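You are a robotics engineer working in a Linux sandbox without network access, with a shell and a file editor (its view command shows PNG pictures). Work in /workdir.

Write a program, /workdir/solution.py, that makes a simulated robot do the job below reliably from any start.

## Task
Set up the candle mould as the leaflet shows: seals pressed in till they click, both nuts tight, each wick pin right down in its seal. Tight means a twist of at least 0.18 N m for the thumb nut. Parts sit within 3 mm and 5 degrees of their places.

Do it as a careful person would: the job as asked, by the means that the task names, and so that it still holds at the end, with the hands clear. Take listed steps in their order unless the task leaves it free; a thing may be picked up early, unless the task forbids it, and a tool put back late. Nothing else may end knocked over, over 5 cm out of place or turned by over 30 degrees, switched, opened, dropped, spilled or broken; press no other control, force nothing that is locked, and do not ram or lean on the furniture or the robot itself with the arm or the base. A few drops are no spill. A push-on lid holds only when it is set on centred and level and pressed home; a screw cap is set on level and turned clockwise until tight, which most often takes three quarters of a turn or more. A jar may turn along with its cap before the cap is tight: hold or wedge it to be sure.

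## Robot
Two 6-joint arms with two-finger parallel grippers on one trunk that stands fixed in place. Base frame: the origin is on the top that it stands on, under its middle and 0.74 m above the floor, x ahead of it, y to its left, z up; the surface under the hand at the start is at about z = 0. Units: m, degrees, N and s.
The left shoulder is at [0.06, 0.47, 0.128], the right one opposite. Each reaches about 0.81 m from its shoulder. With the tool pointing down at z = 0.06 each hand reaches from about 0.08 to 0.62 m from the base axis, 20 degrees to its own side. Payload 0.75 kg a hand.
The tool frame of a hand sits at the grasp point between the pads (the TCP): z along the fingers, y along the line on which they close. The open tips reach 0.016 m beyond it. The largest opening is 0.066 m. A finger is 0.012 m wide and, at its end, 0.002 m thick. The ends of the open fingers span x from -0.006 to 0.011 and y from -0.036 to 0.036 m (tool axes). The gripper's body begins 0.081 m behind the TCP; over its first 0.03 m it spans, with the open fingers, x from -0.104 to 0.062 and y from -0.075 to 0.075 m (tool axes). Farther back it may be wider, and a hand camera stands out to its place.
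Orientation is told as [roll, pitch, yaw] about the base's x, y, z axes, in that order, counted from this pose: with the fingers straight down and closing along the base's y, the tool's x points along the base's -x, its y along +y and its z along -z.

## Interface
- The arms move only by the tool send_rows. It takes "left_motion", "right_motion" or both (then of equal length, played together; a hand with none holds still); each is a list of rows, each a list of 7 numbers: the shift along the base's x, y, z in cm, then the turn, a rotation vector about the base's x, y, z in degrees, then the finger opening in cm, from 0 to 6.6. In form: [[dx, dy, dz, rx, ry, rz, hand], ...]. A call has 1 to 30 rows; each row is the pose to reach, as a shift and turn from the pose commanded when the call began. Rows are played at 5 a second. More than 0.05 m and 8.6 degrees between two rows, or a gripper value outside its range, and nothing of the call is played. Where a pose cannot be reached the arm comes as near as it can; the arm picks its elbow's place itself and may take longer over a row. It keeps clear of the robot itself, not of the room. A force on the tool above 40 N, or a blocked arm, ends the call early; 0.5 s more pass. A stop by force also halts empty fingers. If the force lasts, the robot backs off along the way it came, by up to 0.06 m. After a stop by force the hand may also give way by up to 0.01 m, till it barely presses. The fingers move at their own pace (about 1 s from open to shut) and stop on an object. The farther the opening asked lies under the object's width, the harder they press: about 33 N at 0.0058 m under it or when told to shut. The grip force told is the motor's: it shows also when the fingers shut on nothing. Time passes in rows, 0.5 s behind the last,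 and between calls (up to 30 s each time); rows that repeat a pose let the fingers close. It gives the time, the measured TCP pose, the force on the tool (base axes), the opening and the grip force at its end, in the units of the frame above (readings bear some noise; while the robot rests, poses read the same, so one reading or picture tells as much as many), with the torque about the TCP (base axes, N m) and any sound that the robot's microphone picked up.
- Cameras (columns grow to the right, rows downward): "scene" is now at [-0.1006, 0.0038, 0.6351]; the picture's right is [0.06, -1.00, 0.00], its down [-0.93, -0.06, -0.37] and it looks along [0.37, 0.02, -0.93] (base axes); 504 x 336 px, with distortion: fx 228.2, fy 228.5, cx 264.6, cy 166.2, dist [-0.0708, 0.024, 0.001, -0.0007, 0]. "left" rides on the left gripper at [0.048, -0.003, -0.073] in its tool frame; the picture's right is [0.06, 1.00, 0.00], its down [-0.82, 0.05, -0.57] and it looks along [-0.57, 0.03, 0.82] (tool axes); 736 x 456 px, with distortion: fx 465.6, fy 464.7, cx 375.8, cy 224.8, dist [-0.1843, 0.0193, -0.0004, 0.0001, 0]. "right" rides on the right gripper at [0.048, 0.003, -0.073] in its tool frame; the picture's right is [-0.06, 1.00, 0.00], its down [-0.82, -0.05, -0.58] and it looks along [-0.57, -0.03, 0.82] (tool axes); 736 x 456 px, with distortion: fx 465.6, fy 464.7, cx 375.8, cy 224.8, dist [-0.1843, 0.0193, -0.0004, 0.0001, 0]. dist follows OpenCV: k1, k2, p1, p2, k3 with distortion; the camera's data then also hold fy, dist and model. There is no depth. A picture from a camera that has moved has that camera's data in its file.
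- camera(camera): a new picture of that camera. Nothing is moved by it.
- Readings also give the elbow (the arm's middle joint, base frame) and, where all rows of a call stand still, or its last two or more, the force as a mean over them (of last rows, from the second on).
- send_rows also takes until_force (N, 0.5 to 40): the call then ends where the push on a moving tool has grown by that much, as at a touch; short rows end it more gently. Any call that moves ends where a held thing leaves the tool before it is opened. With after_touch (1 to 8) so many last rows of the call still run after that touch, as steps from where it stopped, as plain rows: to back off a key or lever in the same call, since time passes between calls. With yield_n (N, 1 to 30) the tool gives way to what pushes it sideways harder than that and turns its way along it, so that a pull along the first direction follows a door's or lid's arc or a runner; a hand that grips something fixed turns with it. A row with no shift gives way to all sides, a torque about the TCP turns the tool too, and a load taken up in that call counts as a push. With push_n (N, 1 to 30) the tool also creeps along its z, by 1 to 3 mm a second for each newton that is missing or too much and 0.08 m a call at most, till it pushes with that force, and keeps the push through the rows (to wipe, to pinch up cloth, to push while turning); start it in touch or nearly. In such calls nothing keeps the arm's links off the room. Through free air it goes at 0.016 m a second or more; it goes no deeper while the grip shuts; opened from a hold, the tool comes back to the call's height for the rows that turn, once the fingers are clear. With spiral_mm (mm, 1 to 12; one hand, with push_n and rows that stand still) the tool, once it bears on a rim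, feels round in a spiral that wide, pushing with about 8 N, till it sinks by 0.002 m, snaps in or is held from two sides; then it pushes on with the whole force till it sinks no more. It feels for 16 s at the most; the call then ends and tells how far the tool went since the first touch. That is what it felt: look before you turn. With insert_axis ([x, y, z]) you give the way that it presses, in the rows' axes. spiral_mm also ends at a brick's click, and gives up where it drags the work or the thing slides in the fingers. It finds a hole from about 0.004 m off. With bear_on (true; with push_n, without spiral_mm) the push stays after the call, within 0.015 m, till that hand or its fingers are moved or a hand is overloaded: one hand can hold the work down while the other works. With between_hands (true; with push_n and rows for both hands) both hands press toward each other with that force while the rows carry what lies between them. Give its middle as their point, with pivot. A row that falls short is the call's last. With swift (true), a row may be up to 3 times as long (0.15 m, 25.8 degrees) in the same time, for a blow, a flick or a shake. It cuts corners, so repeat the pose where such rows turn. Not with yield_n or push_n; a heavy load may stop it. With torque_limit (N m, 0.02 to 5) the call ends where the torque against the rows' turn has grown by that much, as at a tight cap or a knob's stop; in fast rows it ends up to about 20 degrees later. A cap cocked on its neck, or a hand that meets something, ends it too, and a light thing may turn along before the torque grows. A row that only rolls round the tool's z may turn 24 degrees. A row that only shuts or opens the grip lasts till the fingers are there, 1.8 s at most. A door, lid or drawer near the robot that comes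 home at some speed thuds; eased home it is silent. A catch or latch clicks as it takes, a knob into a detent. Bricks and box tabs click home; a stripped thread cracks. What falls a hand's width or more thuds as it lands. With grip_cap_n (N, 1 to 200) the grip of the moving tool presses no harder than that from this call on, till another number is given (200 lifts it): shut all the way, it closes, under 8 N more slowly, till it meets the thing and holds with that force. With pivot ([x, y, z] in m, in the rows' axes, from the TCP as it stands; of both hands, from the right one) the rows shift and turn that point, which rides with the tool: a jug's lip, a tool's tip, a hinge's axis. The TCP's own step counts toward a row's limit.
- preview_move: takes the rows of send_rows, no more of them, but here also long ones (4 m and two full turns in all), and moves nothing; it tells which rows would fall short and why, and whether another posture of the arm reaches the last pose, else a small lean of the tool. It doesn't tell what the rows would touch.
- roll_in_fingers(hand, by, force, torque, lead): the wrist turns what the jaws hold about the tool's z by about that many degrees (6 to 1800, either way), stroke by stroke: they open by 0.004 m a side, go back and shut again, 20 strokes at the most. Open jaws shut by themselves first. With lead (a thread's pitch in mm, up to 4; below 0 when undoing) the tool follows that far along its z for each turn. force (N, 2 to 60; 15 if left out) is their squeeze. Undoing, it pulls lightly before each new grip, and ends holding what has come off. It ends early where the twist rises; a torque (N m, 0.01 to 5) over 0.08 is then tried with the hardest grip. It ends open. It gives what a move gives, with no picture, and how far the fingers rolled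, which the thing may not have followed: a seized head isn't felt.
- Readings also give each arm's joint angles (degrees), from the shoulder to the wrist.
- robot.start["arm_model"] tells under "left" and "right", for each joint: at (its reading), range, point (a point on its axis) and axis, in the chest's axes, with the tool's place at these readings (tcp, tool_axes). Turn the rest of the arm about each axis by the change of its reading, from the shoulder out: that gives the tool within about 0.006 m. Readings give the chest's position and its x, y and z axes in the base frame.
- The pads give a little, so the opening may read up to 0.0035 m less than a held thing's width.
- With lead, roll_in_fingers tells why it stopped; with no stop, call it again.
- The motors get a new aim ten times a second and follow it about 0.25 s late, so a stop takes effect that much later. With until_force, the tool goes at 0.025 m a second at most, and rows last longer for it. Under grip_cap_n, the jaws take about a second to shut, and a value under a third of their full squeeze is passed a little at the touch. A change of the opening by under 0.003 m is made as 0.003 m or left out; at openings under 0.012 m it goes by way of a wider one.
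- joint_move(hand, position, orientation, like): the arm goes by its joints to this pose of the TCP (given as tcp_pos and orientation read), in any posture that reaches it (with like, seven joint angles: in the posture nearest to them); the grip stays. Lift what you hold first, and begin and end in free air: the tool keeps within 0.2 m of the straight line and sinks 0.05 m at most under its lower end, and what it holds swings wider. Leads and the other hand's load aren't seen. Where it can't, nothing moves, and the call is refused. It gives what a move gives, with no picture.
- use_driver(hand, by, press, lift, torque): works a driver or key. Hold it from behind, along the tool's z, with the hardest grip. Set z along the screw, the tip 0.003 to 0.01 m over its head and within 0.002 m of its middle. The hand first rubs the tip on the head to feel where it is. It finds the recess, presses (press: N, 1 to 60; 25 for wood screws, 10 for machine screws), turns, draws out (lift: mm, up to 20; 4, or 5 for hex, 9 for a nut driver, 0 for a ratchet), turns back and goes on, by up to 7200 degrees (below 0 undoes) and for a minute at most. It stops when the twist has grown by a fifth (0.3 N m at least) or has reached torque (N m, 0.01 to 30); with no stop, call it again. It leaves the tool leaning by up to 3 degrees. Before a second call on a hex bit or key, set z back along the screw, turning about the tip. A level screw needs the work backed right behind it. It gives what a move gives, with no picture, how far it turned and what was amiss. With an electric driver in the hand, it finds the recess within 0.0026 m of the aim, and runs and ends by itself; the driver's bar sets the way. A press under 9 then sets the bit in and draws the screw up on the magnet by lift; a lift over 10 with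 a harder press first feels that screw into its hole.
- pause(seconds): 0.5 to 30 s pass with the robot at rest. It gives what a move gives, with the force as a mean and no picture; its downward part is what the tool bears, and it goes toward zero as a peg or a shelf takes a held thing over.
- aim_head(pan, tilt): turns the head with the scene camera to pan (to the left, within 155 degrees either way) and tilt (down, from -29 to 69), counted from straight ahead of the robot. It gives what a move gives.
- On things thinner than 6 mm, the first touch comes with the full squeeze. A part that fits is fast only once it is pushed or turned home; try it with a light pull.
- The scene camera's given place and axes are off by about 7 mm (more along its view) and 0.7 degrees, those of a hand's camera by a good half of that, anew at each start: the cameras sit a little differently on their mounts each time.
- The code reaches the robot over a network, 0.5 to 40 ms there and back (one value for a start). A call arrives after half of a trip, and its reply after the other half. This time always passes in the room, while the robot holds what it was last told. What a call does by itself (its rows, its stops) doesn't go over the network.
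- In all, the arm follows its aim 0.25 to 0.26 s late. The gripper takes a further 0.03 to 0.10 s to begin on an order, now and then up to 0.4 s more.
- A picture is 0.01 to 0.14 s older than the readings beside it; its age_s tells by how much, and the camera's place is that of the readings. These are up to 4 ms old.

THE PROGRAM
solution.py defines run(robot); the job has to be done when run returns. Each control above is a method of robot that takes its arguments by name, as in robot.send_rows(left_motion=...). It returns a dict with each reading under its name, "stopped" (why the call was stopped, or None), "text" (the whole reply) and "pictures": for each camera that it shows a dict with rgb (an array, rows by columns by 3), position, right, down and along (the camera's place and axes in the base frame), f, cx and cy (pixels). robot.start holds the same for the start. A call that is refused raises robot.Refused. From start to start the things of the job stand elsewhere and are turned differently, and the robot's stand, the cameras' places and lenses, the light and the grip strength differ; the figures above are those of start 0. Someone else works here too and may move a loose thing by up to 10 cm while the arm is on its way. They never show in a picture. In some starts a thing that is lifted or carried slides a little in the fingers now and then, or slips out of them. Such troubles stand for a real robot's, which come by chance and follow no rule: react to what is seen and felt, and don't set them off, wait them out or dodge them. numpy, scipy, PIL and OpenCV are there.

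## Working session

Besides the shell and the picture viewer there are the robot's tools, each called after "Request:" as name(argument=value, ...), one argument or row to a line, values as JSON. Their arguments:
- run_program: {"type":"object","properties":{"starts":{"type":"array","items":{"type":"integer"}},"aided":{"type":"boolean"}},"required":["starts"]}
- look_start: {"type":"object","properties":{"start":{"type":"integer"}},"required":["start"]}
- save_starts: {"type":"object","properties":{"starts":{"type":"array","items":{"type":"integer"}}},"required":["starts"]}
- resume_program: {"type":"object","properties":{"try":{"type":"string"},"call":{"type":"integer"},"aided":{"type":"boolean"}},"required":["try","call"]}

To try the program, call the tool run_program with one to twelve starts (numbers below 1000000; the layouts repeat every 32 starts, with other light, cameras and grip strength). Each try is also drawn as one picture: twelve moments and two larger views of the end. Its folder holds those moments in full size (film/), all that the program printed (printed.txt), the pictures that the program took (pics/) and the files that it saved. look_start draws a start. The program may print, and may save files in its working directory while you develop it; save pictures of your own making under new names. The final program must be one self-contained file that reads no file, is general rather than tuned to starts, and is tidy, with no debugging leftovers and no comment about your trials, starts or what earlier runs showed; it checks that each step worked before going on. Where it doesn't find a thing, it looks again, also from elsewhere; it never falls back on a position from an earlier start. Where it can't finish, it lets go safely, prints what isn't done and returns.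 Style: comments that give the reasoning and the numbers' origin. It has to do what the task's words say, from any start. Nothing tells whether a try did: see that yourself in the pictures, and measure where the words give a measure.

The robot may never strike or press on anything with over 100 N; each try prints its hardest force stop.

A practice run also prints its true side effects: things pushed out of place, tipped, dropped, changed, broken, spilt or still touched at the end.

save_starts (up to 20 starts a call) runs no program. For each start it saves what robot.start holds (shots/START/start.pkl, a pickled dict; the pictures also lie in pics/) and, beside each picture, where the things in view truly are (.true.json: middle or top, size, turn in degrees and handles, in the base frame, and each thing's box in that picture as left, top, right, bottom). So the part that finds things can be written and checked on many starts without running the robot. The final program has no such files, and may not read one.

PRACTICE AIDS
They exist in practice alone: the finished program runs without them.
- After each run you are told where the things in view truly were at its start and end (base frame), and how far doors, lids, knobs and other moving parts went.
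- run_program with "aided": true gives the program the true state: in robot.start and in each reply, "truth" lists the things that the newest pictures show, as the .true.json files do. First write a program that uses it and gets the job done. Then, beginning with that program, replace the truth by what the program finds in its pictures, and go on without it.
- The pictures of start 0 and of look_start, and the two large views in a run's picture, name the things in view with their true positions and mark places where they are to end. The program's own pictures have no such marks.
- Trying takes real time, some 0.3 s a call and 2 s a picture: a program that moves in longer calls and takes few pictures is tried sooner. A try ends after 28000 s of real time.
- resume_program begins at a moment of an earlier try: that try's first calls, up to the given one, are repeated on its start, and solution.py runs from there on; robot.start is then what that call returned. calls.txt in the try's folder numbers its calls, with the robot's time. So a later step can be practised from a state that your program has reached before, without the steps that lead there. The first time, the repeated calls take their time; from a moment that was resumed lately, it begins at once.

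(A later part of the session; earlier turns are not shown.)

```bash
cd /workdir; cat src/m5_see.py src/m6_eyes.py
```

```text
# ---------------------------------------------------------------------------
# Pictures
# ---------------------------------------------------------------------------

def ramp(x, a, b):
    return np.clip((x - a) / (b - a), 0, 1)


def colour_cues(image):
    """Maps from 0 to 255 of how red, green, ... each pixel is. Hues are log ratios of the
    channels, which shading leaves alone, and the wooden top sets the white balance."""
    red, green, blue = cv2.split(np.log(image + 5))
    warm, cool = red - green, blue - green
    wood = ((warm > 0.1) & (warm < 0.6) & (cool < -0.25) & (cool > -0.9) & (green > 4))[::4, ::4]
    if wood.mean() > 0.1:
        warm += 0.26 - np.median(warm[::4, ::4][wood])
        cool -= 0.39 + np.median(cool[::4, ::4][wood])
    cues = {"red": ramp(warm, 0.45, 0.75),
            "green": ramp(warm, 0.08, -0.06) * ramp(cool, 0.25, 0.12),
            "blue": ramp(cool, -0.05, 0.2) * ramp(warm, 0, -0.12),
            "yellow": ramp(cool, -0.58, -0.85) * ramp(warm, 0.75, 0.55),
            "white": ramp(cool, -0.32, -0.2) * ramp(warm, -0.05, 0.03) * ramp(green, 4, 4.4),
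            "dark": ramp((red + green + blue) / 3, 5.6, 1.6)}
    return {name: np.uint8(cue * 255) for name, cue in cues.items()}


class View:
    """A picture with the camera's pose; `depth` tells where the robot itself is in the way."""

    def __init__(self, picture, at, slack=5 * MM):
        """slack is how far off its place the view may show a thing."""
        self.pose, self.slack, self.dist = at, slack, picture["dist"]
        self.rgb = picture["rgb"]  # DEV
        self.focal = np.array([picture["f"], picture["fy"]])
        self.centre = np.array([picture["cx"], picture["cy"]])
        image = cv2.GaussianBlur(np.float32(picture["rgb"]), (0, 0), 0.8)
        self.size = np.array(image.shape[1::-1])
        self.depth = np.full(image.shape[:2], 255, np.uint8)       # centimetres
        self.cues = {**colour_cues(image), "any": image}

    def depths(self, P):
        return (P - self.pose[:3, 3]) @ self.pose[:3, 2]

    def sharpness(self, P):
        """How much the view counts at these points: fully from 1.2 pixels a millimetre on, and
        less where it grazes the table."""
        ray = self.pose[:3, 3] - P
        distance = np.linalg.norm(ray, axis=-1)
        return np.float32(np.minimum(self.focal[0] / 1200 / distance, 1) * ramp(ray[..., 2] / distance, 0.1, 0.8))

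    def project(self, P):
        L = apply(inverse(self.pose), P)
        z = np.maximum(L[..., 2], 1e-4)
        x, y = L[..., 0] / z, L[..., 1] / z
        k1, k2, p1, p2, _ = self.dist
        r = np.minimum(x * x + y * y, 2)          # the lens model holds no farther out
        g = 1 + k1 * r + k2 * r * r
        return np.stack([x * g + 2 * p1 * x * y + p2 * (r + 2 * x * x),
                         y * g + 2 * p2 * x * y + p1 * (r + 2 * y * y)], -1) * self.focal + self.centre

    @staticmethod
    def sample(image, uv, how=cv2.INTER_LINEAR):
        """uv has the shape (rows, columns, 2)."""
        return np.float32(cv2.remap(image, np.float32(uv), None, how, borderMode=cv2.BORDER_REPLICATE))

    def block(self, polygon, depth=0.0, grow=0):
        layer = np.full_like(self.depth, 255)
        corners, level = np.int32(np.clip(polygon, -9000, 9000)), int(depth * 100)
        cv2.fillPoly(layer, [corners], level)
        cv2.polylines(layer, [corners], True, level, 2 * grow + 1)
        np.minimum(self.depth, layer, out=self.depth)

    def block_balls(self, balls):
        depths = self.depths(balls[:, :3])
        for k in np.argsort(-depths):
            uv = self.project(balls[k, :3])
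            if depths[k] > 0.05 and np.abs(uv - self.centre).max() < 600:
                radius = int(self.focal[0] * balls[k, 3] / depths[k]) + 1
                cv2.circle(self.depth, np.int32(uv).tolist(), radius, int(depths[k] * 100), -1)

    def shows(self, P, others=()):
        """Which points are in the picture and hidden neither by the robot nor by other parts."""
        uv, z = self.project(P), self.depths(P)
        seen = (z > 0.03) & ((uv > 4) & (uv < self.size - 5)).all(1)
        column, row = np.int32(uv[seen]).T
        seen[seen] = self.depth[row, column] > 100 * z[seen]
        seen[seen] = ~hidden(P[seen], self.pose[:3, 3], others)
        return seen

    def contrast(self, cue, inner, outer):
        """From 0 to 1: how much stronger the cue is at the inner pixels than at the outer."""
        image = self.cues["dark" if cue == "shade" else cue]
        a, b = self.sample(image, inner), self.sample(image, outer)
        if cue == "any":
            return np.minimum(10 * np.abs(a - b).sum(-1) / ((a + b).sum(-1) + 30), 1)
        return np.clip((a - b) / {"dark": 25, "shade": 8}.get(cue, 150), 0, 1)


# ---------------------------------------------------------------------------
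# The edges by which a part is known. An edge is a cue and an array of rows: a point, the
# edge's direction there, and a point on the side where the cue is strong.
# ---------------------------------------------------------------------------

def edge_rows(P, direction, inner):
    return np.hstack(np.broadcast_arrays(P, direction, inner))


def circle(r, z, x=0.0, outside=False):
    P, out = Cylinder(r, z, z, x).loop()
    return edge_rows(P + z * UP, np.cross(UP, out), P + z * UP + out * (MM if outside else -MM))


def flanks(rod, eye):
    """The two straight sides of a cylinder's outline."""
    d = eye[:2] - (rod.x, 0)
    half = np.arccos(min(rod.r / norm(d), 1))
    z = np.linspace(rod.z0 + MM, rod.z1 - MM, min(int((rod.z1 - rod.z0) / (2.5 * MM)), 16))
    axis = np.outer(z, UP) + (rod.x, 0, 0)
    return np.vstack([edge_rows(axis + about_z(np.arctan2(d[1], d[0]) + a)[:, 0] * rod.r, UP, axis)
                      for a in (half, -half)])


def outline(solid, eye):
    """Where a solid's silhouette runs: between a face that is seen and one that is not."""
    P, out = solid.loop()
    facing = ((eye - P) * out).sum(1) > 0
    inner = P.mean(0) + UP * (solid.z0 + solid.z1) / 2
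    rows = [edge_rows(P + z * UP, np.cross(UP, out), inner)[facing != seen]
            for z, seen in ((solid.z1, eye[2] > solid.z1), (solid.z0, eye[2] < solid.z0))]
    return np.vstack(rows + ([flanks(solid, eye)] if isinstance(solid, Cylinder) else []))


def crease(solid, z, eye):
    """The upper edge of the sides that are well in view; shading alone marks it."""
    P, out = solid.loop()
    return edge_rows(P + z * UP, np.cross(UP, out), P.mean(0))[((eye - P) * out).sum(1) > 0.2 * norm(eye)][::2]


def seen_through(rows, r, z, x, eye):
    """The rows whose sight lines pass through a level circle."""
    through = rows[:, :2] + (eye[:2] - rows[:, :2]) * (z - rows[:, 2:3]) / (eye[2] - rows[:, 2:3])
    return rows[np.linalg.norm(through - (x, 0), axis=1) < r]


def bore(r, z0, z1, x, eye):
    """The outline of what is seen through a hole in a plate."""
    return np.vstack([seen_through(circle(r, z, x, outside=True), r, other, x, eye) for z, other in ((z0, z1), (z1, z0))])


def clear_of(rows, solids, eye, beyond=0.0, grow=0.5 * MM):
    """The rows whose sight lines, drawn on `beyond` the edge, meet none of the solids."""
    for solid in solids:
        rows = rows[~solid.hides(rows[:, :3] + beyond * (rows[:, :3] - eye), eye, grow)]
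    return rows


def joint_outline(solids, eye):
    """The silhouette of several solids together."""
    return np.vstack([clear_of(outline(s, eye), [o for o in solids if o is not s], eye, 1, 0) for s in solids])


def edges_of(part, eye):
    """The edges that an eye, given in the part's frame, sees of it. The sizes are those of the
    edges as they show, bevels included, fitted to pictures from all sides."""
    above, free = bool(eye[2] > part.height), part.held or lying(part.pose)
    if part.kind == "base":
        slab, posts = Box((-115, 115), (-40, 40), (2, 19), 8), part.solids[1:]
        sockets = np.vstack([circle(r + 1.8 * MM, 18.1 * MM, x) for r, x in zip(TUBE_R, SOCKET_X)])
        return [("green", clear_of(outline(slab, eye), posts, eye, 1, 1.5 * MM)),
                ("any", clear_of(crease(slab, 19.6 * MM, eye), posts, eye, 0, 1.5 * MM)),
                ("shade", clear_of(sockets, posts, eye, 0, 1.5 * MM)),
                ("any", np.vstack([flanks(Cylinder(3.9 * MM, 0.03, 0.149, post.x), eye) for post in posts]))]
    if part.kind == "seal":
        flange, plug = Cylinder(part.r + MM, 0, 15.3 * MM), Cylinder(part.r - 2.3 * MM, 15 * MM, 24.3 * MM)
        crown, funnel = Cylinder(part.r - 4.4 * MM, 24 * MM, part.height), part.r - 5.3 * MM
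        hole = seen_through(circle(1.8 * MM, 18.3 * MM), funnel - MM, part.height, 0, eye)
        shading = [("any", crease(flange, 15.2 * MM, eye)), ("any", circle(funnel, 26.6 * MM)[::2])] * (norm(eye) < 0.2)
        return [("red", joint_outline([flange, plug, crown], eye))] + above * ([("dark", hole)] + shading)
    if part.kind == "tube" and lying(part.pose) and not part.held:
        # Its upper side mirrors the ceiling, and shows best at the ends.
        P, out = part.solids[0].loop()
        ends = [edge_rows(P + z * UP, np.cross(UP, out), part.mark)[out @ eye > 0.6 * norm(eye[:2])] for z in (0, part.height)]
        return [("any", np.vstack(ends)), ("any", flanks(part.solids[0], eye)[::2])]
    if part.kind == "tube":
        # Polished steel mirrors its surroundings: only the rim stands out, and the inside is
        # dark only while the lower end is shut.
        # Glare widens the rim by half a pixel a side, and from farther than 0.2 m its outer edge
        # blurs into the inner.
        distance = norm(eye - part.height * UP)
        glare = 1.1 * MM * distance
        rim = [("any" if part.held or part.placed else "dark", circle(part.r - 1.61 * MM - glare, part.height))]
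        rim += (distance < 0.2) * [("any", circle(part.r - 0.24 * MM + glare, part.height))]
        return above * rim + part.held * [("any", outline(part.solids[0], eye)[::2])]
    if part.kind == "pan":
        walls = [Box((-111, 111), y, (0, 22)) for y in ((-29, -26), (26, 29))]
        walls += [Box(x, (-29, 29), (0, 22)) for x in ((-111, -84), (84, 111))]
        holes = np.vstack([bore(r - 2.33 * MM, 4 * MM, 7.8 * MM, x, eye) for r, x in zip(TUBE_R, SOCKET_X)])
        wells = [Box(x, (-26, 26), (0, 0)).loop() for x in ((-108, -87.5), (-85, 85), (87.5, 108))]
        rim = np.vstack([edge_rows(P, np.cross(UP, out), P - MM * out) for P, out in wells])
        return [("blue", outline(Box((-111, 111), (-28.85, 28.85), (0, 21)), eye)),
                ("any", clear_of(holes, walls, eye)[::1 + 3 * part.placed])] + (above and norm(eye) < 0.4) * [("shade", carried(rim[::2], pose(p=21.6 * MM * UP)))]
    if part.kind == "bridge":
        holes = [circle(1.9 * MM, 12.8 * MM, x) for x in SOCKET_X]
        holes += [circle(4.3 * MM, 14 * MM, x) for x in (-POST_X, POST_X) if not part.placed]
        return [("yellow", outline(part.solids[0], eye))] + above * [("dark", np.vstack(holes))]
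    if part.kind == "nut":
        # The brass may glint white, or stand against the yellow bridge. From above, the hub is in shadow.
        hub = [Cylinder(7.9 * MM, 0, 5.5 * MM)] * bool(eye[2] < 0.4 * norm(eye))
        sides = joint_outline([Cylinder(13.65 * MM, 5.5 * MM, 15 * MM), Cylinder(13.3 * MM, 15 * MM, part.height)] + hub, eye)
        r, z = (13.3 * MM, part.height) if above else (7.7 * MM, 0)
        face = [("any", circle(r, z)[::2]), ("any" if free or part.placed else "dark", circle(4.24 * MM, z))]
        return [("yellow", sides[::2]), ("any", sides[1::2])] + face * bool(abs(eye[2] - z) > 0.25 * norm(eye))
    if part.kind == "pin":
        head = [Cylinder(6.75 * MM, 114 * MM, 130 * MM), Cylinder(5.1 * MM, 130 * MM, part.height)]
        # The shaft is a mirror. Its blunt end shows plainly only against the dark inside of the pan.
        tip = circle(1.3 * MM, 0, outside=True)
        tip = np.repeat(tip[tip[:, :2] @ eye[:2] > 0.2 * MM * norm(eye[:2])], 3, axis=0)
        shaft = flanks(Cylinder(1.5 * MM, 4 * MM, 110 * MM), eye)
        return [("dark", joint_outline(head, eye))] + free * [("any", clear_of(shaft, head, eye))] + part.held * [("dark", tip)]
    t = np.linspace(0, 1, 24)[:, None]
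    corners = np.array([(-0.21, 0, 0.15), (-0.21, 0, 0), (0.21, 0, 0), (0.21, 0, 0.15)])
    return [("white", np.vstack([edge_rows(a + t * (b - a), b - a, (0, 0, 0.1)) for a, b in zip(corners, corners[1:])]))]


def carried(rows, M):
    return np.hstack([apply(M, rows[:, :3]), rows[:, 3:6] @ M[:3, :3].T, apply(M, rows[:, 6:])])


def edges_in(view, parts, others):
    """The edges of some parts that the view shows, in the base frame, and what share they are
    of those that it would show with nothing in the way."""
    found, total = [], 1e-9
    for part in parts:
        rest = [p for p in others if p is not part]
        for cue, rows in edges_of(part, apply(inverse(part.pose), view.pose[:3, 3])):
            total += len(rows)
            rows = carried(rows, part.pose @ np.diag([1, part.squash, 1, 1]))
            rows = rows[view.shows(rows[:, :3], rest)]
            if len(rows):
                found.append((cue, rows))
    return found, sum(len(rows) for _, rows in found) / total


# ---------------------------------------------------------------------------
# Fitting edges to a picture
# ---------------------------------------------------------------------------

class Fit:
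    """Moves edges as one body till they lie on the picture's. The motion is a twist in `frame`:
    first searched for over +-spread, then refined under a prior of +-sigma. Afterwards `motion`
    is that motion in the base frame, `support` the share of the edges that the picture bears
    out (`supports` edge by edge) and `information` the inverse covariance of the twist."""

    def __init__(self, view, edges, frame, sigma, spread, reaches=(4, 3, 2, 2)):
        self.view, self.frame, self.count = view, frame, sum(len(rows) for _, rows in edges)
        self.x, self.support, self.information = np.zeros(6), 0.0, np.zeros((6, 6))
        self.supports = []
        if self.count >= 8:
            self.rows = carried(np.vstack([rows for _, rows in edges]), inverse(frame))
            ends = np.cumsum([0] + [len(rows) for _, rows in edges])
            self.groups = [(cue, slice(a, b)) for (cue, _), a, b in zip(edges, ends, ends[1:])]
            self.search(np.array(spread, float))
            for reach in reaches:
                self.refine(np.array(sigma), reach)
            uv, normal, _ = self.lay()
            borne = self.contrast(uv[:, None], normal[:, None], 1.8)[:, 0] * self.snug
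            self.support, self.supports = borne.mean(), [borne[rows].mean() for _, rows in self.groups]
        self.motion = frame @ twist(self.x) @ inverse(frame)

    def lay(self):
        """The edge points' pixels, their outward normals, and pixel motion per unit of twist."""
        at = lambda P, x: self.view.project(apply(self.frame @ twist(x), P))
        P = self.rows[:, :3]
        uv = at(P, self.x)
        along = at(P + 1e-5 * self.rows[:, 3:6], self.x) - uv
        normal = along[:, ::-1] * (1, -1) / (np.linalg.norm(along, axis=1, keepdims=True) + 1e-15)
        inward = at(P + 0.01 * (self.rows[:, 6:] - P), self.x) - uv
        normal *= np.where((normal * inward).sum(1) > 0, -1, 1)[:, None]
        return uv, normal, np.stack([at(P, self.x + d) - uv for d in 1e-6 * np.eye(6)], -1) / 1e-6

    def contrast(self, uv, normal, width):
        return np.vstack([self.view.contrast(cue, uv[rows] - width * normal[rows], uv[rows] + width * normal[rows])
                          for cue, rows in self.groups])

    def search(self, spread):
        """Tries a grid of twists, as fine as 1500 tries allow, then finer ones round the best."""
        while spread.any():
            uv, normal, J = self.lay()
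            pixels = spread * np.sqrt((J ** 2).sum(1).mean(0))
            width = 1.5
            while np.prod(2 * np.ceil(pixels / width) + 1) > 1500:
                width *= 1.2
            steps = np.ceil(pixels / width).astype(int)
            grid = np.array(list(itertools.product(*[np.arange(-n, n + 1) / max(n, 1) for n in steps])))
            score = self.contrast(uv[:, None] + (J @ (grid * spread).T).transpose(0, 2, 1), normal[:, None], width).mean(0)
            self.x = self.x + spread * grid[np.argmax(score - 0.01 * (grid ** 2).sum(1))]
            spread = np.minimum(1.5 * spread / np.maximum(steps, 1), 0.7 * spread) * (width > 2)

    def refine(self, sigma, reach):
        """Each point looks `reach` pixels along its normal for the steepest change of colour
        that has the right cue; the twist is then solved for with outliers weighted down."""
        uv, normal, J = self.lay()
        J = (J * normal[:, :, None]).sum(1)
        t = np.arange(-reach - 1, reach + 1.1, 0.5)
        line = uv[:, None] + t[:, None] * normal[:, None]
        profile = sum(self.view.sample(self.view.cues["any"], line + k * normal[:, None, ::-1] * (1, -1)) for k in (-1, 0, 1)) / 3
        slope = np.linalg.norm(profile[:, 2:] - profile[:, :-2], axis=2)
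        before, peak, after = slope[:, :-2], slope[:, 1:-1], slope[:, 2:]
        cue = 0.1 + 0.9 * self.contrast(line[:, 2:-2], normal[:, None], 1.8)
        merit = ((peak >= before) & (peak > after)) * np.sqrt(peak) * cue * np.exp(-(t[2:-2] / reach) ** 2)
        best = np.arange(len(uv)), merit.argmax(1)
        a, b, c = before[best], peak[best], after[best]
        offset = t[2:-2][best[1]] + np.clip(0.25 * (a - c) / (a - 2 * b + c - 1e-6), -0.5, 0.5)
        trust = (merit[best] > 0) * np.minimum(b / 5, 1) * np.sqrt(cue[best])
        step = np.zeros(6)
        for _ in range(4):
            w = trust / (1 + ((offset - J @ step) / (0.3 * reach)) ** 2)      # per square pixel
            self.information = J.T @ (J * w[:, None])
            step = np.linalg.solve(self.information + np.diag(sigma ** -2.0),
                                   J.T @ (w * offset) - self.x / sigma ** 2)
        self.x = self.x + step
        # Real edges lie within half a pixel and 0.2 mm of the model's.
        play = 0.5 + 0.2 * MM * self.view.focal[0] / norm(apply(self.frame, self.rows[:, :3].mean(0)) - self.view.pose[:3, 3])
        self.snug = (merit[best] > 0) * np.exp(-0.5 * ((offset - J @ step) / play) ** 2)
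        self.found, self.normal, self.w, self.left = uv + offset[:, None] * normal, normal, w, offset - J @ step  # DEV
# ---------------------------------------------------------------------------
# Cameras and calibration
# ---------------------------------------------------------------------------

# The hand cameras' usual places on the tool, averaged over many start readings.
MOUNT = {"left": twist(np.array([0.0481, -0.0028, -0.075, -0.4902, -0.4614, 1.4596])),
         "right": twist(np.array([0.0481, 0.0029, -0.075, -0.4691, -0.4979, 1.5744]))}
MOUNT_SIGMA = np.array([2.5 * MM, 2.5 * MM, 4.5 * MM] + [0.3 * DEG] * 3)
# Corners of the +y finger as its own camera sees them (tool frame, y from the pad): from the
# root along the inner edge, across the tip and back along the outer edge.
FINGER_CORNERS = MM * np.array([(-21.3, 5.47, -39.88), (-1.34, -0.02, 15.67), (6.47, -0.03, 15.55),
                                (9.68, 5.08, 9.45), (19.15, 24.86, -37.28)])


def finger_corners(opening):
    return [(FINGER_CORNERS + (0, opening / 2, 0)) * (1, side, 1) for side in (1, -1)]


def finger_edges(opening):
    rows = []
    for c in finger_corners(opening):
        for a, b, t in ((c[1], c[0], np.linspace(0.06, 0.98, 24)), (c[1], c[2], np.linspace(0.15, 0.85, 8)),
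                        (c[3], c[4], np.linspace(0.06, 0.98, 24))):
            rows.append(edge_rows(a + t[:, None] * (b - a), b - a, c.mean(0)))
    return np.vstack(rows)


def hide_fingers(view, tool, opening):
    for c, side in zip(finger_corners(opening), (1, -1)):
        uv = view.project(apply(tool, c))
        # Behind the outer edge the finger's carriage runs on to the picture's border.
        view.block(np.vstack([uv[:-1], uv[-1] + (0, -12), uv[-1] + (900 * side, -100), (uv[0, 0] + 900 * side, 2000),
                              uv[0] + 5 * (uv[0] - uv[1])]), grow=5)


def arm_balls(arm):
    """The arm and its gripper as overlapping balls; the first ten are its foot."""
    points, _, tool = skeleton(arm.shoulder, arm.q())
    chain = [(points[0] * (1, 1, 0.1), 0.1), (points[0], 0.06), (points[2], 0.06), (points[4], 0.045),
             (apply(tool, (-0.015, 0, -0.1)), 0.095), (tool[:3, 3], 0.04)]
    return np.vstack([np.linspace(np.r_[a, r], np.r_[b, s], 10) for (a, r), (b, s) in zip(chain, chain[1:])])


POLE = np.linspace((-0.01, 0, 0.01, 0.04), (-0.09, 0, 0.55, 0.025), 25)


class Sighting:
    """The base as fitted in one picture of a hand camera."""

    def __init__(self, arm, q_read, in_camera, fit):
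        self.arm, self.q_read, self.in_camera, self.support = arm, q_read, in_camera, fit.support
        # What the model of the arm leaves unexplained is about 0.3 mm and 0.06 degrees.
        jitter = np.diag([0.3 * MM] * 3 + [0.06 * DEG] * 3) ** 2
        self.information = np.linalg.inv(np.linalg.inv(fit.information + np.eye(6)) + jitter)
        self.misfit = 0.0


def carry_twist(M):
    """Turns a small twist in the frame M into one in the outer frame."""
    R = M[:3, :3]
    return np.block([[R, np.cross(M[:3, 3], R.T).T], [0 * R, R]])


def calibrate(arms, sightings, base):
    """The hands lie off their readings as if each joint had a fixed offset and each shoulder
    sat a little askew. Finds these errors and the cameras' mounts so that all sightings show
    the base in one place, level on the top, and returns that place. The spreads of the errors
    are those seen over many calibrations."""
    offset_prior = np.diag((np.array([1, 0.5, 0.5, 2.5, 1.5, 2.5]) * DEG) ** -2)
    shoulder_prior = np.diag(np.array([5 * MM, 4 * MM, 3 * MM, 0.35 * DEG, 0.3 * DEG, 1e-5]) ** -2)
    base_prior = np.diag(np.array([0.1, 0.1, 0.2 * MM, 0.02 * DEG, 0.02 * DEG, 1]) ** -2)
    for _ in range(8):
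        priors = [(base_prior, untwist(inverse(upright(*base[:2, 3], yaw_of(base))) @ base))]
        for arm in arms:
            priors += [(offset_prior, arm.offset), (shoulder_prior, untwist(inverse(arm.nominal) @ arm.shoulder)),
                       (arm.mount_information, untwist(inverse(arm.mount_by_fingers) @ arm.mount))]
        H, g = block_diag(*[W for W, _ in priors]), np.concatenate([W @ x for W, x in priors])
        for s in sightings:
            arm, q = s.arm, s.q_read + s.arm.offset
            camera = inverse(base) @ arm.tool(q) @ arm.mount
            miss = untwist(camera @ s.in_camera)
            J, first = np.zeros((6, len(g))), 6 + 18 * arms.index(arm)
            J[:, :6] = -np.eye(6)
            J[:, first:first + 18] = np.hstack([jacobian(inverse(base) @ arm.shoulder, q, np.zeros(3)),
                                                carry_twist(inverse(base) @ arm.shoulder), carry_twist(camera)])
            s.misfit = np.sqrt(miss @ s.information @ miss / 6)
            weighted = J.T @ s.information / (1 + (s.misfit / 2) ** 2)
            H, g = H + weighted @ J, g + weighted @ miss
        step = -np.linalg.solve(H, g).reshape(-1, 6)
        base = base @ twist(step[0])
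        for arm, (joints, shoulder, mount) in zip(arms, step[1:].reshape(-1, 3, 6)):
            arm.offset = arm.offset + joints
            arm.shoulder, arm.mount = arm.shoulder @ twist(shoulder), arm.mount @ twist(mount)
    return base


def fit_mount(arm, pictures):
    """Places a hand camera by the open fingers in its pictures."""
    tries = []
    for picture, opening in pictures:
        view = View(picture, MOUNT[arm.hand])
        rows = finger_edges(opening)
        tries.append(Fit(view, [("dark", rows[view.shows(rows[:, :3])])], view.pose, MOUNT_SIGMA,
                         (8 * MM, 8 * MM, 14 * MM, 0, 0, 0)))
    best = max(tries, key=lambda fit: fit.support)
    good = best.support > 0.5
    # The fingers moving one way in the camera's frame is the camera moving the other.
    arm.mount = arm.mount_by_fingers = MOUNT[arm.hand] @ inverse(twist(best.x * good))
    arm.mount_information = best.information * good + np.diag(MOUNT_SIGMA ** -2)
    return best
```

```bash
cd /workdir; cat src/m7_search.py src/m8_bench.py
```

```text
# ---------------------------------------------------------------------------
# Finding things on the table
# ---------------------------------------------------------------------------

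CELL = 2.5 * MM
TABLE = np.stack(np.meshgrid(np.arange(-0.12, 0.72, CELL), np.arange(-0.66, 0.66, CELL), [0.0],
                             indexing="ij"), -1)[:, :, 0]
# The cue that a thing fills its footprint with, and the height at which it does.
MARK = {"base": ("green", 16 * MM), "leaflet": ("white", 0), "seal": ("red", 15 * MM),
        "tube": ("dark", 75 * MM), "pan": ("blue", 12 * MM), "bridge": ("yellow", 10 * MM),
        "nut": ("yellow", 12 * MM), "pin": ("dark", 127 * MM)}
# How things stand, where it isn't flat on the table: the pins in their block, the leaflet leaning.
STANCE = {"pin": pose(p=(0, 0, 5 * MM)), "leaflet": pose(about_x(-30 * DEG))}
# The other tilts at which a part comes to rest when it falls, each with its mark.
FALLEN = {"seal": [(94, "red", 20 * MM), (180, "red", 25 * MM)], "tube": [(90, "white", 30 * MM)],
          "nut": [(90, "yellow", 16 * MM), (180, "yellow", 10 * MM)], "pin": [(87, "dark", 9 * MM)]}


def stances_of(part, fallen):
    """(pose, cue, height of the mark) for each way in which the part may be resting."""
    return [(STANCE.get(part.kind, np.eye(4)), *MARK[part.kind])] + fallen * [
        (part.resting(tilt), *mark) for tilt, *mark in FALLEN.get(part.kind, ())]


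def headings(part, spot, stance):
    """The poses to try at a spot. Pan and bridge look alike from either end but for their holes.
    The base is laid out, and the leaflet faces the robot, with x to the robot's right."""
    step = 45 if lying(stance) else 180 if part.kind in ("pan", "bridge") else 360
    return [spot @ pose(about_z(yaw * DEG)) @ stance for yaw in range(0, 360, step)]


def plan_view(views, cue, height, screens):
    """A cue from 0 to 1 on a level plane, averaged over the views; and how well each cell is seen."""
    total, weight = np.zeros((2, *TABLE.shape[:2]), np.float32)
    for view in views:
        P = TABLE + height * UP
        seen = np.float32(view.shows(P.reshape(-1, 3), screens).reshape(P.shape[:2]))
        value = view.sample(view.cues[cue], view.project(P)) / 255
        if cue == "dark":
            # Exposure differs from picture to picture, so darkness counts against the surroundings.
            around = cv2.blur(value * seen, (31, 31)) / (cv2.blur(seen, (31, 31)) + 1e-3)
            value = np.clip((value - around) / 0.12, 0, 1)
        seen *= view.sharpness(P)
        total, weight = total + seen * value, weight + seen
    return total / (weight + 1e-6), weight


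def candidates(part, stance, marks, seen, area, count):
    """The poses at which the part's footprint is best filled and its surroundings empty."""
    solid = part.solids[-1 if part.kind == "pin" else 0]
    shape, yaws = apply(stance, solid.corners()), np.arange(-180, 0, 4) * DEG
    if part.kind == "leaflet":
        # Only its lower margin lies on the table, and it faces the robot.
        shape, yaws = Box((-210, 210), (0, 20), (0, 0)).corners(), np.arange(-125, -54, 3) * DEG
    half = int(np.linalg.norm(shape[:, :2], axis=1).max() / CELL) + 5
    marks = np.where(seen > 0, marks, 0.2).astype(np.float32)
    best, best_yaw = np.full(marks.shape, -1.0), np.zeros(marks.shape)
    for yaw in [0] if part.round and not lying(stance) else yaws:
        inside = np.zeros((2 * half + 1,) * 2, np.float32)
        cells = (shape @ about_z(yaw).T)[:, 1::-1] / CELL + half
        cv2.fillConvexPoly(inside, cv2.convexHull(np.int32(cells * 16)), 1, shift=4)
        band = cv2.dilate(inside, cv2.getStructuringElement(cv2.MORPH_ELLIPSE, (7, 7))) - inside
        match = cv2.filter2D(marks, -1, inside / inside.sum() - band / band.sum())
        best, best_yaw = np.maximum(best, match), np.where(match > best, yaw, best_yaw)
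    found, best = [], best * area
    for _ in range(count):
        i, j = np.unravel_index(best.argmax(), best.shape)
        if best[i, j] > 0.12:
            found.append(upright(*TABLE[i, j, :2], best_yaw[i, j]))
        cv2.circle(best, (int(j), int(i)), min(half, 14), -1, -1)
    return found


def appraise(part, at, views, others):
    """Slides the part over the table, from `at` to where the four best views show it. Returns how
    well they bear it out (0 to 1), how much they count together, and the pose."""
    trial = copy.copy(part)
    trial.pose, others = at, [p for p in others if p is not part]
    looks = []
    for view in views:
        if view.shows(apply(at, part.corners)).any():
            edges, share = edges_in(view, [trial], others)
            looks += [(share ** 2 * float(view.sharpness(trial.middle())), view, edges)] * (share > 0.3)
    if not looks:
        return 0.0, 0.0, at
    looks = sorted(looks, key=lambda look: -look[0])[:4]
    frame = upright(*apply(at, part.mark)[:2], yaw_of(at))
    turning = (24 if lying(at) else 0 if part.round else 3) * DEG
    fits = []
    for _, view, edges in looks:
        # A footprint tells less of where a lying part is, so a wider search is tried as well.
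        spreads = [np.array([slack, slack, 0, 0, 0, turning]) for slack in (view.slack, 12 * MM)[:1 + lying(at)]]
        fits.append(max((Fit(view, edges, frame, spread + 1e-5, spread) for spread in spreads), key=lambda fit: fit.support))
    weight, support = np.array([look[0] for look in looks]), np.array([fit.support for fit in fits])
    x = np.average([fit.x for fit in fits], axis=0, weights=weight * support ** 4 + 1e-9)
    return weight @ support / (weight.sum() + 0.01), weight.sum(), frame @ twist(x) @ inverse(frame) @ at


def overlap(a, b):
    """Whether two parts would stand in each other."""
    def pierces(p, q):
        P = apply(inverse(q.pose) @ p.pose, p.balls[:, :3])
        return any(solid.contains(P, -1.5 * MM).any() for solid in q.solids)
    return norm(a.middle() - b.middle()) < 10 * MM or pierces(a, b) or pierces(b, a)


def footprints(parts):
    """The cells of the table on which the parts stand."""
    P, taken = TABLE.reshape(-1, 3) + 6 * MM * UP, np.zeros(TABLE.shape[:2], bool)
    for part in parts:
        taken |= part.solids[0].contains(apply(inverse(part.pose), P), 6 * MM).reshape(taken.shape)
    return taken


def search(wanted, views, known, area, proof, effort=1, fallen=False):
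    """Gives the wanted parts, all of one kind, the poses within `area` that the views bear out
    best. A find needs views that count `proof` together; effort multiplies the places that are
    tried. Parts that aren't found keep the pose None; likely places that want a closer look
    are returned."""
    kind, screens = wanted[0].kind, [p for p in known if p.kind == "leaflet"]
    offers, hints, known = [], [], list(known)
    area = area & ~footprints(known)
    for stance, *mark in stances_of(wanted[0], fallen):
        marks, seen = plan_view(views, *mark, screens)
        count = 3 + effort if lying(stance) else effort * {"tube": 10, "pin": 14, "nut": 8}.get(kind, 4)
        for part in {part.size: part for part in wanted}.values():
            for spot in candidates(part, stance, marks, seen, area, count):
                offers += [(*appraise(part, at, views, known), part.size) for at in headings(part, spot, stance)]
    for support, weight, at, size in sorted(offers, key=lambda offer: -offer[0]):
        part = next((p for p in wanted if p.size == size and p.pose is None), None)
        trial = copy.copy(wanted[0] if part is None else part)
        trial.pose = at
        free = not any(overlap(trial, other) for other in known)
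        NOTE("offer", kind, size, support, weight, at, free)  # DEV
        if part is not None and free and support > (0.4 + 0.25 * proof if weight > proof else 0.3):
            if weight > proof:
                part.pose = at
                known.append(part)
            else:
                hints.append(trial.middle())
    return hints
# ---------------------------------------------------------------------------
# Knowing the table
# ---------------------------------------------------------------------------

# A true fit has a support of 0.6 to 0.9, a chance one about 0.3.
BORNE_OUT = 0.45
# The kinds in the order in which they are searched for: the plainest first.
KINDS = ("pan", "bridge", "seal", "pin", "tube", "nut")


def sizes(*values):
    """Three lengths in millimetres and three angles in degrees, as a twist."""
    return np.array(values) * ([MM] * 3 + [DEG] * 3)


def fit_parts(view, parts, others, frame, sigma, spread, reaches=(6, 4, 3, 2)):
    """Fits parts as one body, leaving their poses as they are. A coarse search may lock onto
    the wrong one of two parallel edges, so the parts are also tried where they are expected."""
    edges = edges_in(view, parts, others)[0]
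    fits = [Fit(view, edges, frame, sigma + 1e-6, spread * share, reaches) for share in (1, 0.15)[:1 + spread.any()]]
    return max(fits, key=lambda fit: fit.support)


class Bench:
    """The robot, and what it knows of the things on the table."""

    def __init__(self, robot):
        self.link = Link(robot)
        self.arms = [Arm(self.link, hand) for hand in SHOULDER]
        self.base, self.leaflet, self.block = Part("base"), Part("leaflet"), Part("block")
        self.kit = [Part(kind, size) for kind in ("seal", "tube") for size in range(3)]
        self.kit += [Part(kind) for kind in ("pan", "bridge", "nut", "nut", "pin", "pin", "pin")]
        self.head_mount, self.neighbours, self.area = np.eye(4), [], None

    def standing(self, *but):
        return [p for p in [self.base, self.leaflet, self.block] + self.kit
                if p.pose is not None and not p.held and p not in but]

    def mould(self, *but):
        return [p for p in self.standing(*but) if p is self.base or p.placed]

    def room(self, *but, beside=None):
        """A part that has not been found may stand anywhere."""
        floor = max([p.height + 5 * MM for p in self.kit if p.pose is None], default=0)
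        other = [arm_balls(arm) for arm in self.arms if beside and arm is not beside]
        return Room(self.standing(*but), self.neighbours + other, floor)

    # ----- getting about

    def drive(self, arm, goal):
        """Straight up out of a tight place, across, and straight down to the joint angles."""
        room, body = self.room(beside=arm), arm.body()
        out, down = room.way_up(arm, arm.q(), body), room.way_up(arm, goal, body)[::-1]
        # At half the pace the arm strays half as far.
        for pace in (1, 0.5):
            corners = room.route(arm, out[-1], down[0], body, MARGIN * pace)
            if corners:
                return arm.move(out[1:] + arm.spaced(corners, pace) + down[1:])
        raise Trouble(f"the {arm.hand} arm has no clear way")

    def park(self, arm):
        """Straight ahead of its shoulder the arm is clear of the other and of the head's view."""
        q = arm.reach(pose(FINGERS_DOWN, (0.3, SHOULDER[arm.hand][1], 0.32)))
        if np.abs(arm.q() - q).max() > 10 * DEG:
            self.drive(arm, q)

    def make_way_for(self, arm):
        for other in self.arms:
            if other is not arm:
                self.park(other)

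    def go(self, arm, goal):
        self.make_way_for(arm)
        self.drive(arm, goal)

    # ----- looking

    def picture(self, camera):
        return self.link.call("camera", camera=camera)["pictures"][camera]

    def look(self, arm):
        view = View(self.picture(arm.hand), arm.tool() @ arm.mount)
        view.block_balls(np.vstack([POLE] + [arm_balls(a)[:10 if a is arm else None] for a in self.arms]))
        hide_fingers(view, arm.tool(), arm.read("opening"))
        view.arm, view.q_read = arm, arm.q_read()
        NOTE("view", arm.hand, view.pose, arm.tool())  # DEV
        return view

    def overview(self):
        picture = self.picture("scene")
        axes = Rotation.from_matrix(np.array([picture[name] for name in ("right", "down", "along")]).T)
        view = View(picture, pose(axes.as_matrix(), picture["position"]) @ self.head_mount, 7 * MM)
        view.block_balls(np.vstack([POLE] + [arm_balls(arm) for arm in self.arms]))
        NOTE("view", "scene", view.pose, None)  # DEV
        return view

    def vantages(self, arm, target, distance, leans):
        """(joint angles, lean, camera place) from which the arm's camera sees the target a little
        above the middle of its picture, clear of the fingers."""
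        room, found = self.room(), []
        ease = np.array([4, 5, 15, 30, 10, 8]) * DEG
        for azimuth, lean in itertools.product(range(0, 360, 20), leans):
            R = leaning(azimuth * DEG, lean * DEG)
            tool = pose(R, target - apply(pose(R) @ arm.mount, distance * np.array([0, -0.15, 1])))
            q, eye = arm.reach(tool), apply(tool, arm.mount[:3, 3])
            if (q is not None and (leeway(arm.hand, q) > ease).all() and room.clearance(arm, q, Body(OPEN)) > 0.025
                    and not hidden(target[None], eye, [self.leaflet]).any()):
                found.append((q, lean, eye))
        return found

    def look_at(self, target, distance, leans, dislike=lambda lean, eye: 0):
        """Takes an empty hand to the vantage that is least disliked and least far to go."""
        options = [(dislike(lean, eye) + 0.3 * norm(q - arm.q()), arm, q)
                   for arm in self.arms if not arm.load for q, lean, eye in self.vantages(arm, target, distance, leans)]
        if not options:
            return None
        _, arm, q = min(options, key=lambda option: option[0])
        arm.opening = OPEN
        self.go(arm, q)
        return self.look(arm)

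    # ----- the first survey

    def find_from_head(self, part):
        """For the big things. The head is turned only if they don't show."""
        for arm in self.arms:
            self.park(arm)
        for pan, tilt in ((0, 58), (15, 50), (-15, 50), (0, 66)):
            self.link.call("aim_head", pan=pan, tilt=tilt)
            view, trial = self.overview(), Part(part.kind)
            view.slack = 12 * MM
            search([trial], [view], [], np.abs(TABLE[..., 1]) < 0.4, 0)
            if trial.pose is not None:
                return trial.pose
        raise Trouble(f"the {part.name} is not to be seen")

    def calibration_poses(self, arm):
        """Vantages on the base, each chosen to tell most about the errors that those before it
        leave open (the joints' offsets and the base's place)."""
        target = apply(self.base.pose, (0, 0, 0.03))
        options = [q for distance in (0.24, 0.3) for q, _, _ in self.vantages(arm, target, distance, range(-60, 21, 15))]
        noise = sizes(0.5, 0.5, 0.5, 0.15, 0.15, 0.15)[:, None]
        rows = [np.c_[jacobian(arm.shoulder, q, target), np.eye(6)[:, [0, 1, 5]]] / noise for q in options]
        known = np.diag(np.array([2 * DEG] * 6 + [0.01, 0.01, 2 * DEG]) ** -2)
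        while options:
            k = int(np.argmax([np.linalg.slogdet(known + J.T @ J)[1] for J in rows]))
            known = known + rows[k].T @ rows.pop(k)
            yield options.pop(k)

    def calibrate_on(self, views):
        """Fits the base in each view, first from afar (the hands may be 4 cm and 12 degrees off
        their readings), then closely. Returns the sightings that agree."""
        passes = ([(sizes(40, 40, 0, 0, 0, 12), (16, 12, 9)), (np.zeros(6), (12, 8, 6, 4))],
                  [(sizes(8, 8, 0, 0, 0, 2), (9, 6, 4, 3))], [(np.zeros(6), (4, 3, 2, 2))])
        for stages in passes:
            sightings = []
            for view in views:
                seen = copy.copy(self.base)
                for spread, reaches in stages:
                    fit = fit_parts(view, [seen], [], seen.pose, sizes(20, 20, 20, 3, 3, 3), spread, reaches)
                    seen.pose = fit.motion @ seen.pose
                if fit.count > 60:
                    sightings.append(Sighting(view.arm, view.q_read, inverse(view.pose) @ seen.pose, fit))
            self.base.pose = calibrate(self.arms, sightings, self.base.pose)
            for view in views:
                view.pose = view.arm.tool(view.q_read + view.arm.offset) @ view.arm.mount
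        NOTE("calibration", [(s.arm.hand, s.misfit, s.support) for s in sightings], [(a.offset, a.shoulder, a.mount) for a in self.arms], self.base.pose)  # DEV
        return [s for s in sightings if s.misfit < 2.5 and s.support > BORNE_OUT]

    def calibrate_arms(self):
        """Five good views an arm put the hands within about 0.5 mm and 0.15 degrees."""
        views, agreeing, poses = [], [], {arm: self.calibration_poses(arm) for arm in self.arms}
        for _ in range(4):
            lacking = {arm: 5 - sum(s.arm is arm for s in agreeing) for arm in self.arms}
            if max(lacking.values()) <= 0:
                return views
            for arm in self.arms:
                for q in itertools.islice(poses[arm], max(lacking[arm], 0)):
                    self.go(arm, q)
                    views.append(self.look(arm))
            agreeing = self.calibrate_on(views)
        if min(sum(s.arm is arm for s in agreeing) for arm in self.arms) < 4:
            raise Trouble("the views of the base do not agree")
        return views

    def survey(self):
        start = self.link.latest
        for arm in self.arms:
            arm.take_charge()
        for arm in self.arms:
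            self.park(arm)
            fit_mount(arm, [(start["pictures"][arm.hand], start[f"{arm.hand}_opening"]),
                            (self.picture(arm.hand), arm.read("opening"))])
        self.leaflet.pose = self.find_from_head(self.leaflet)
        self.base.pose = self.find_from_head(self.base)
        # The kit is laid out within half a metre of the base. Beyond that, on the right, stands
        # other work, which is kept clear of as a block 11 cm high.
        x, y = self.base.pose[:2, 3]
        self.area = (np.abs(TABLE[..., 0] - x) < 0.36) & (np.abs(TABLE[..., 1] - y) < 0.53)
        for foot in SHOULDER.values():
            self.area &= np.linalg.norm(TABLE[..., :2] - foot[:2], axis=2) > 0.11
        self.area &= np.linalg.norm(TABLE - (-0.02, 0, 0), axis=2) > 0.06
        self.neighbours = [Box((-200, 300), (-800, -515), (0, 110)).balls(0.02) + (x, y, 0, 0)]
        views = self.calibrate_arms()

        # The base, now well known, shows how the head's camera sits on its mount.
        for arm in self.arms:
            self.park(arm)
        view = self.overview()
        fit = fit_parts(view, [self.base], [], view.pose, sizes(7, 7, 12, 0.7, 0.7, 0.7), sizes(25, 25, 0, 0, 0, 0))
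        if fit.support > BORNE_OUT:
            self.head_mount = inverse(twist(fit.x))
            view.pose = view.pose @ self.head_mount
            self.leaflet.pose = appraise(self.leaflet, self.leaflet.pose, [view], [])[2]
        self.find(self.kit, views + [view], self.area)

        # The pins' block is the colour of the table; it lies under them.
        pins = np.array([p.pose[:2, 3] for p in self.kit if p.kind == "pin"])
        along = np.linalg.svd(pins - pins.mean(0))[2][0]
        self.block.pose = upright(*pins.mean(0), np.arctan2(along[1], along[0]))

    # ----- finding things

    def blind_spot(self, views, area, visited):
        """The middle of the largest part of the area that no view shows well."""
        behind = apply(inverse(self.leaflet.pose), TABLE)
        area = area & ((behind[..., 1] < -0.02) | (np.abs(behind[..., 0]) > 0.22))
        for foot in (*SHOULDER.values(), (-0.12, 0)):
            area = area & (np.linalg.norm(TABLE[..., :2] - foot[:2], axis=2) > 0.13)
        lack = cv2.blur(area * np.exp(-2 * plan_view(views, "red", 0.04, [self.leaflet])[1]), (61, 61)) * area
        for spot in visited:
            lack *= np.linalg.norm(TABLE - spot * (1, 1, 0), axis=2) > 0.1
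        return TABLE[np.unravel_index(lack.argmax(), lack.shape)] + 0.04 * UP

    def find(self, parts, views, area, fallen=False):
        """Searches the views, and looks at likely and ill-seen places till the parts are found."""
        visited = []
        while True:
            hints = []
            for kind in KINDS:
                wanted = [p for p in parts if p.kind == kind and p.pose is None]
                if wanted:
                    known = self.standing(*[self.block] * (kind == "pin"))
                    hints += search(wanted, views, known, area, 0.5, 1 + len(visited), fallen)
            missing = [p.name for p in parts if p.pose is None]
            NOTE("find", missing, hints, [(p.name, p.pose) for p in self.standing()])  # DEV
            if not missing:
                return
            if len(visited) == 14:
                raise Lost(f"not found: {', '.join(missing)}")
            hints = [h for h in hints if all(norm(h - spot) > 0.04 for spot in visited)]
            visited.append(hints[0] if hints else self.blind_spot(views, area, visited))
            # At a lean of -35 degrees the camera looks straight down.
            view = self.look_at(visited[-1], 0.36, range(-55, 6, 10), lambda lean, eye: abs(lean + 30) / 15)
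            views = views + [view] * (view is not None)

    def find_again(self, part):
        """Only new pictures count for a thing that has been moved or dropped."""
        last, part.pose = (self.base if part.pose is None else part).middle(), None
        for arm in self.arms:
            self.park(arm)
        views = [self.overview(), self.look_at(last * (1, 1, 0), 0.36, range(-55, 6, 10), lambda lean, eye: abs(lean + 30) / 15)]
        near = np.linalg.norm(TABLE[..., :2] - last[:2], axis=2) < 0.15
        self.find([part], [view for view in views if view], self.area | near, fallen=True)
        if part.kind in ("seal", "nut") and not lying(part.pose):
            self.tell_way_up(part)

    def tell_way_up(self, part):
        """From above, a seal or a nut looks much the same upside down; at a slant it doesn't."""
        target, others = part.middle(), self.standing(part)
        view = self.look_at(target, 0.22, range(-15, 26, 10),
                            lambda lean, eye: abs(lean - 5) / 12 + 5 * hidden(target[None], eye, others, 12 * MM)[0])
        ways = [appraise(part, upright(*target[:2]) @ part.resting(tilt), [view], others) for tilt in (0, 180) if view]
        NOTE("way up", [way[:2] for way in ways])  # DEV
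        support, _, at = max(ways, key=lambda way: way[0], default=(0, 0, None))
        if support > BORNE_OUT:
            part.pose = at

    def shift_mould(self, motion):
        for part in self.mould():
            part.pose = motion @ part.pose

    def view_mould(self, but=None, apart_from=None):
        """Looks at the mould from 0.26 m, broadside and at a slant if it can, and brings its place up
        to date; a part in doubt is left out of that if the rest shows well enough. Returns the
        view and how it shows the mould displaced, or None if it doesn't show it there."""
        def dislike(lean, eye):
            side = apply(inverse(self.base.pose), eye)
            again = 0 if apart_from is None else 3 * (norm(eye - apart_from.pose[:3, 3]) < 0.1)
            return ((lean - 5) / 18) ** 2 + 1.5 * abs(side[0]) / norm(side[:2]) + again

        height = max(p.pose[2, 3] + p.height * (p is not self.base) for p in self.mould())
        view = self.look_at(apply(self.base.pose, (0, 0, height / 2)), 0.26 + height / 3, range(-25, 26, 10), dislike)
        if view is None:
            raise Trouble("no hand can look at the mould")
        for parts in (self.mould(but), self.mould()):
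            fit = fit_parts(view, parts, self.standing(), self.base.pose, sizes(5, 5, 1, 0.1, 0.1, 3), sizes(10, 10, 0, 0, 0, 4))
            NOTE("mould", fit.x, fit.support, fit.count)  # DEV
            if fit.support > BORNE_OUT:
                break
        else:
            return view, None
        # A shift under a millimetre is more likely the arm's error than the mould's.
        share = 1 if norm(fit.x[:2]) + 0.1 * abs(fit.x[5]) > 1.2 * MM else 0.3
        moved = self.base.pose @ twist(share * fit.x * (1, 1, 0, 0, 0, 1)) @ inverse(self.base.pose)
        self.shift_mould(moved)
        return view, fit.motion @ inverse(moved)

    def find_mould(self):
        found = self.find_from_head(self.base)
        self.shift_mould(found @ inverse(self.base.pose))
        if self.view_mould()[1] is None:
            raise Trouble("the mould is not where the head's camera showed it")
```

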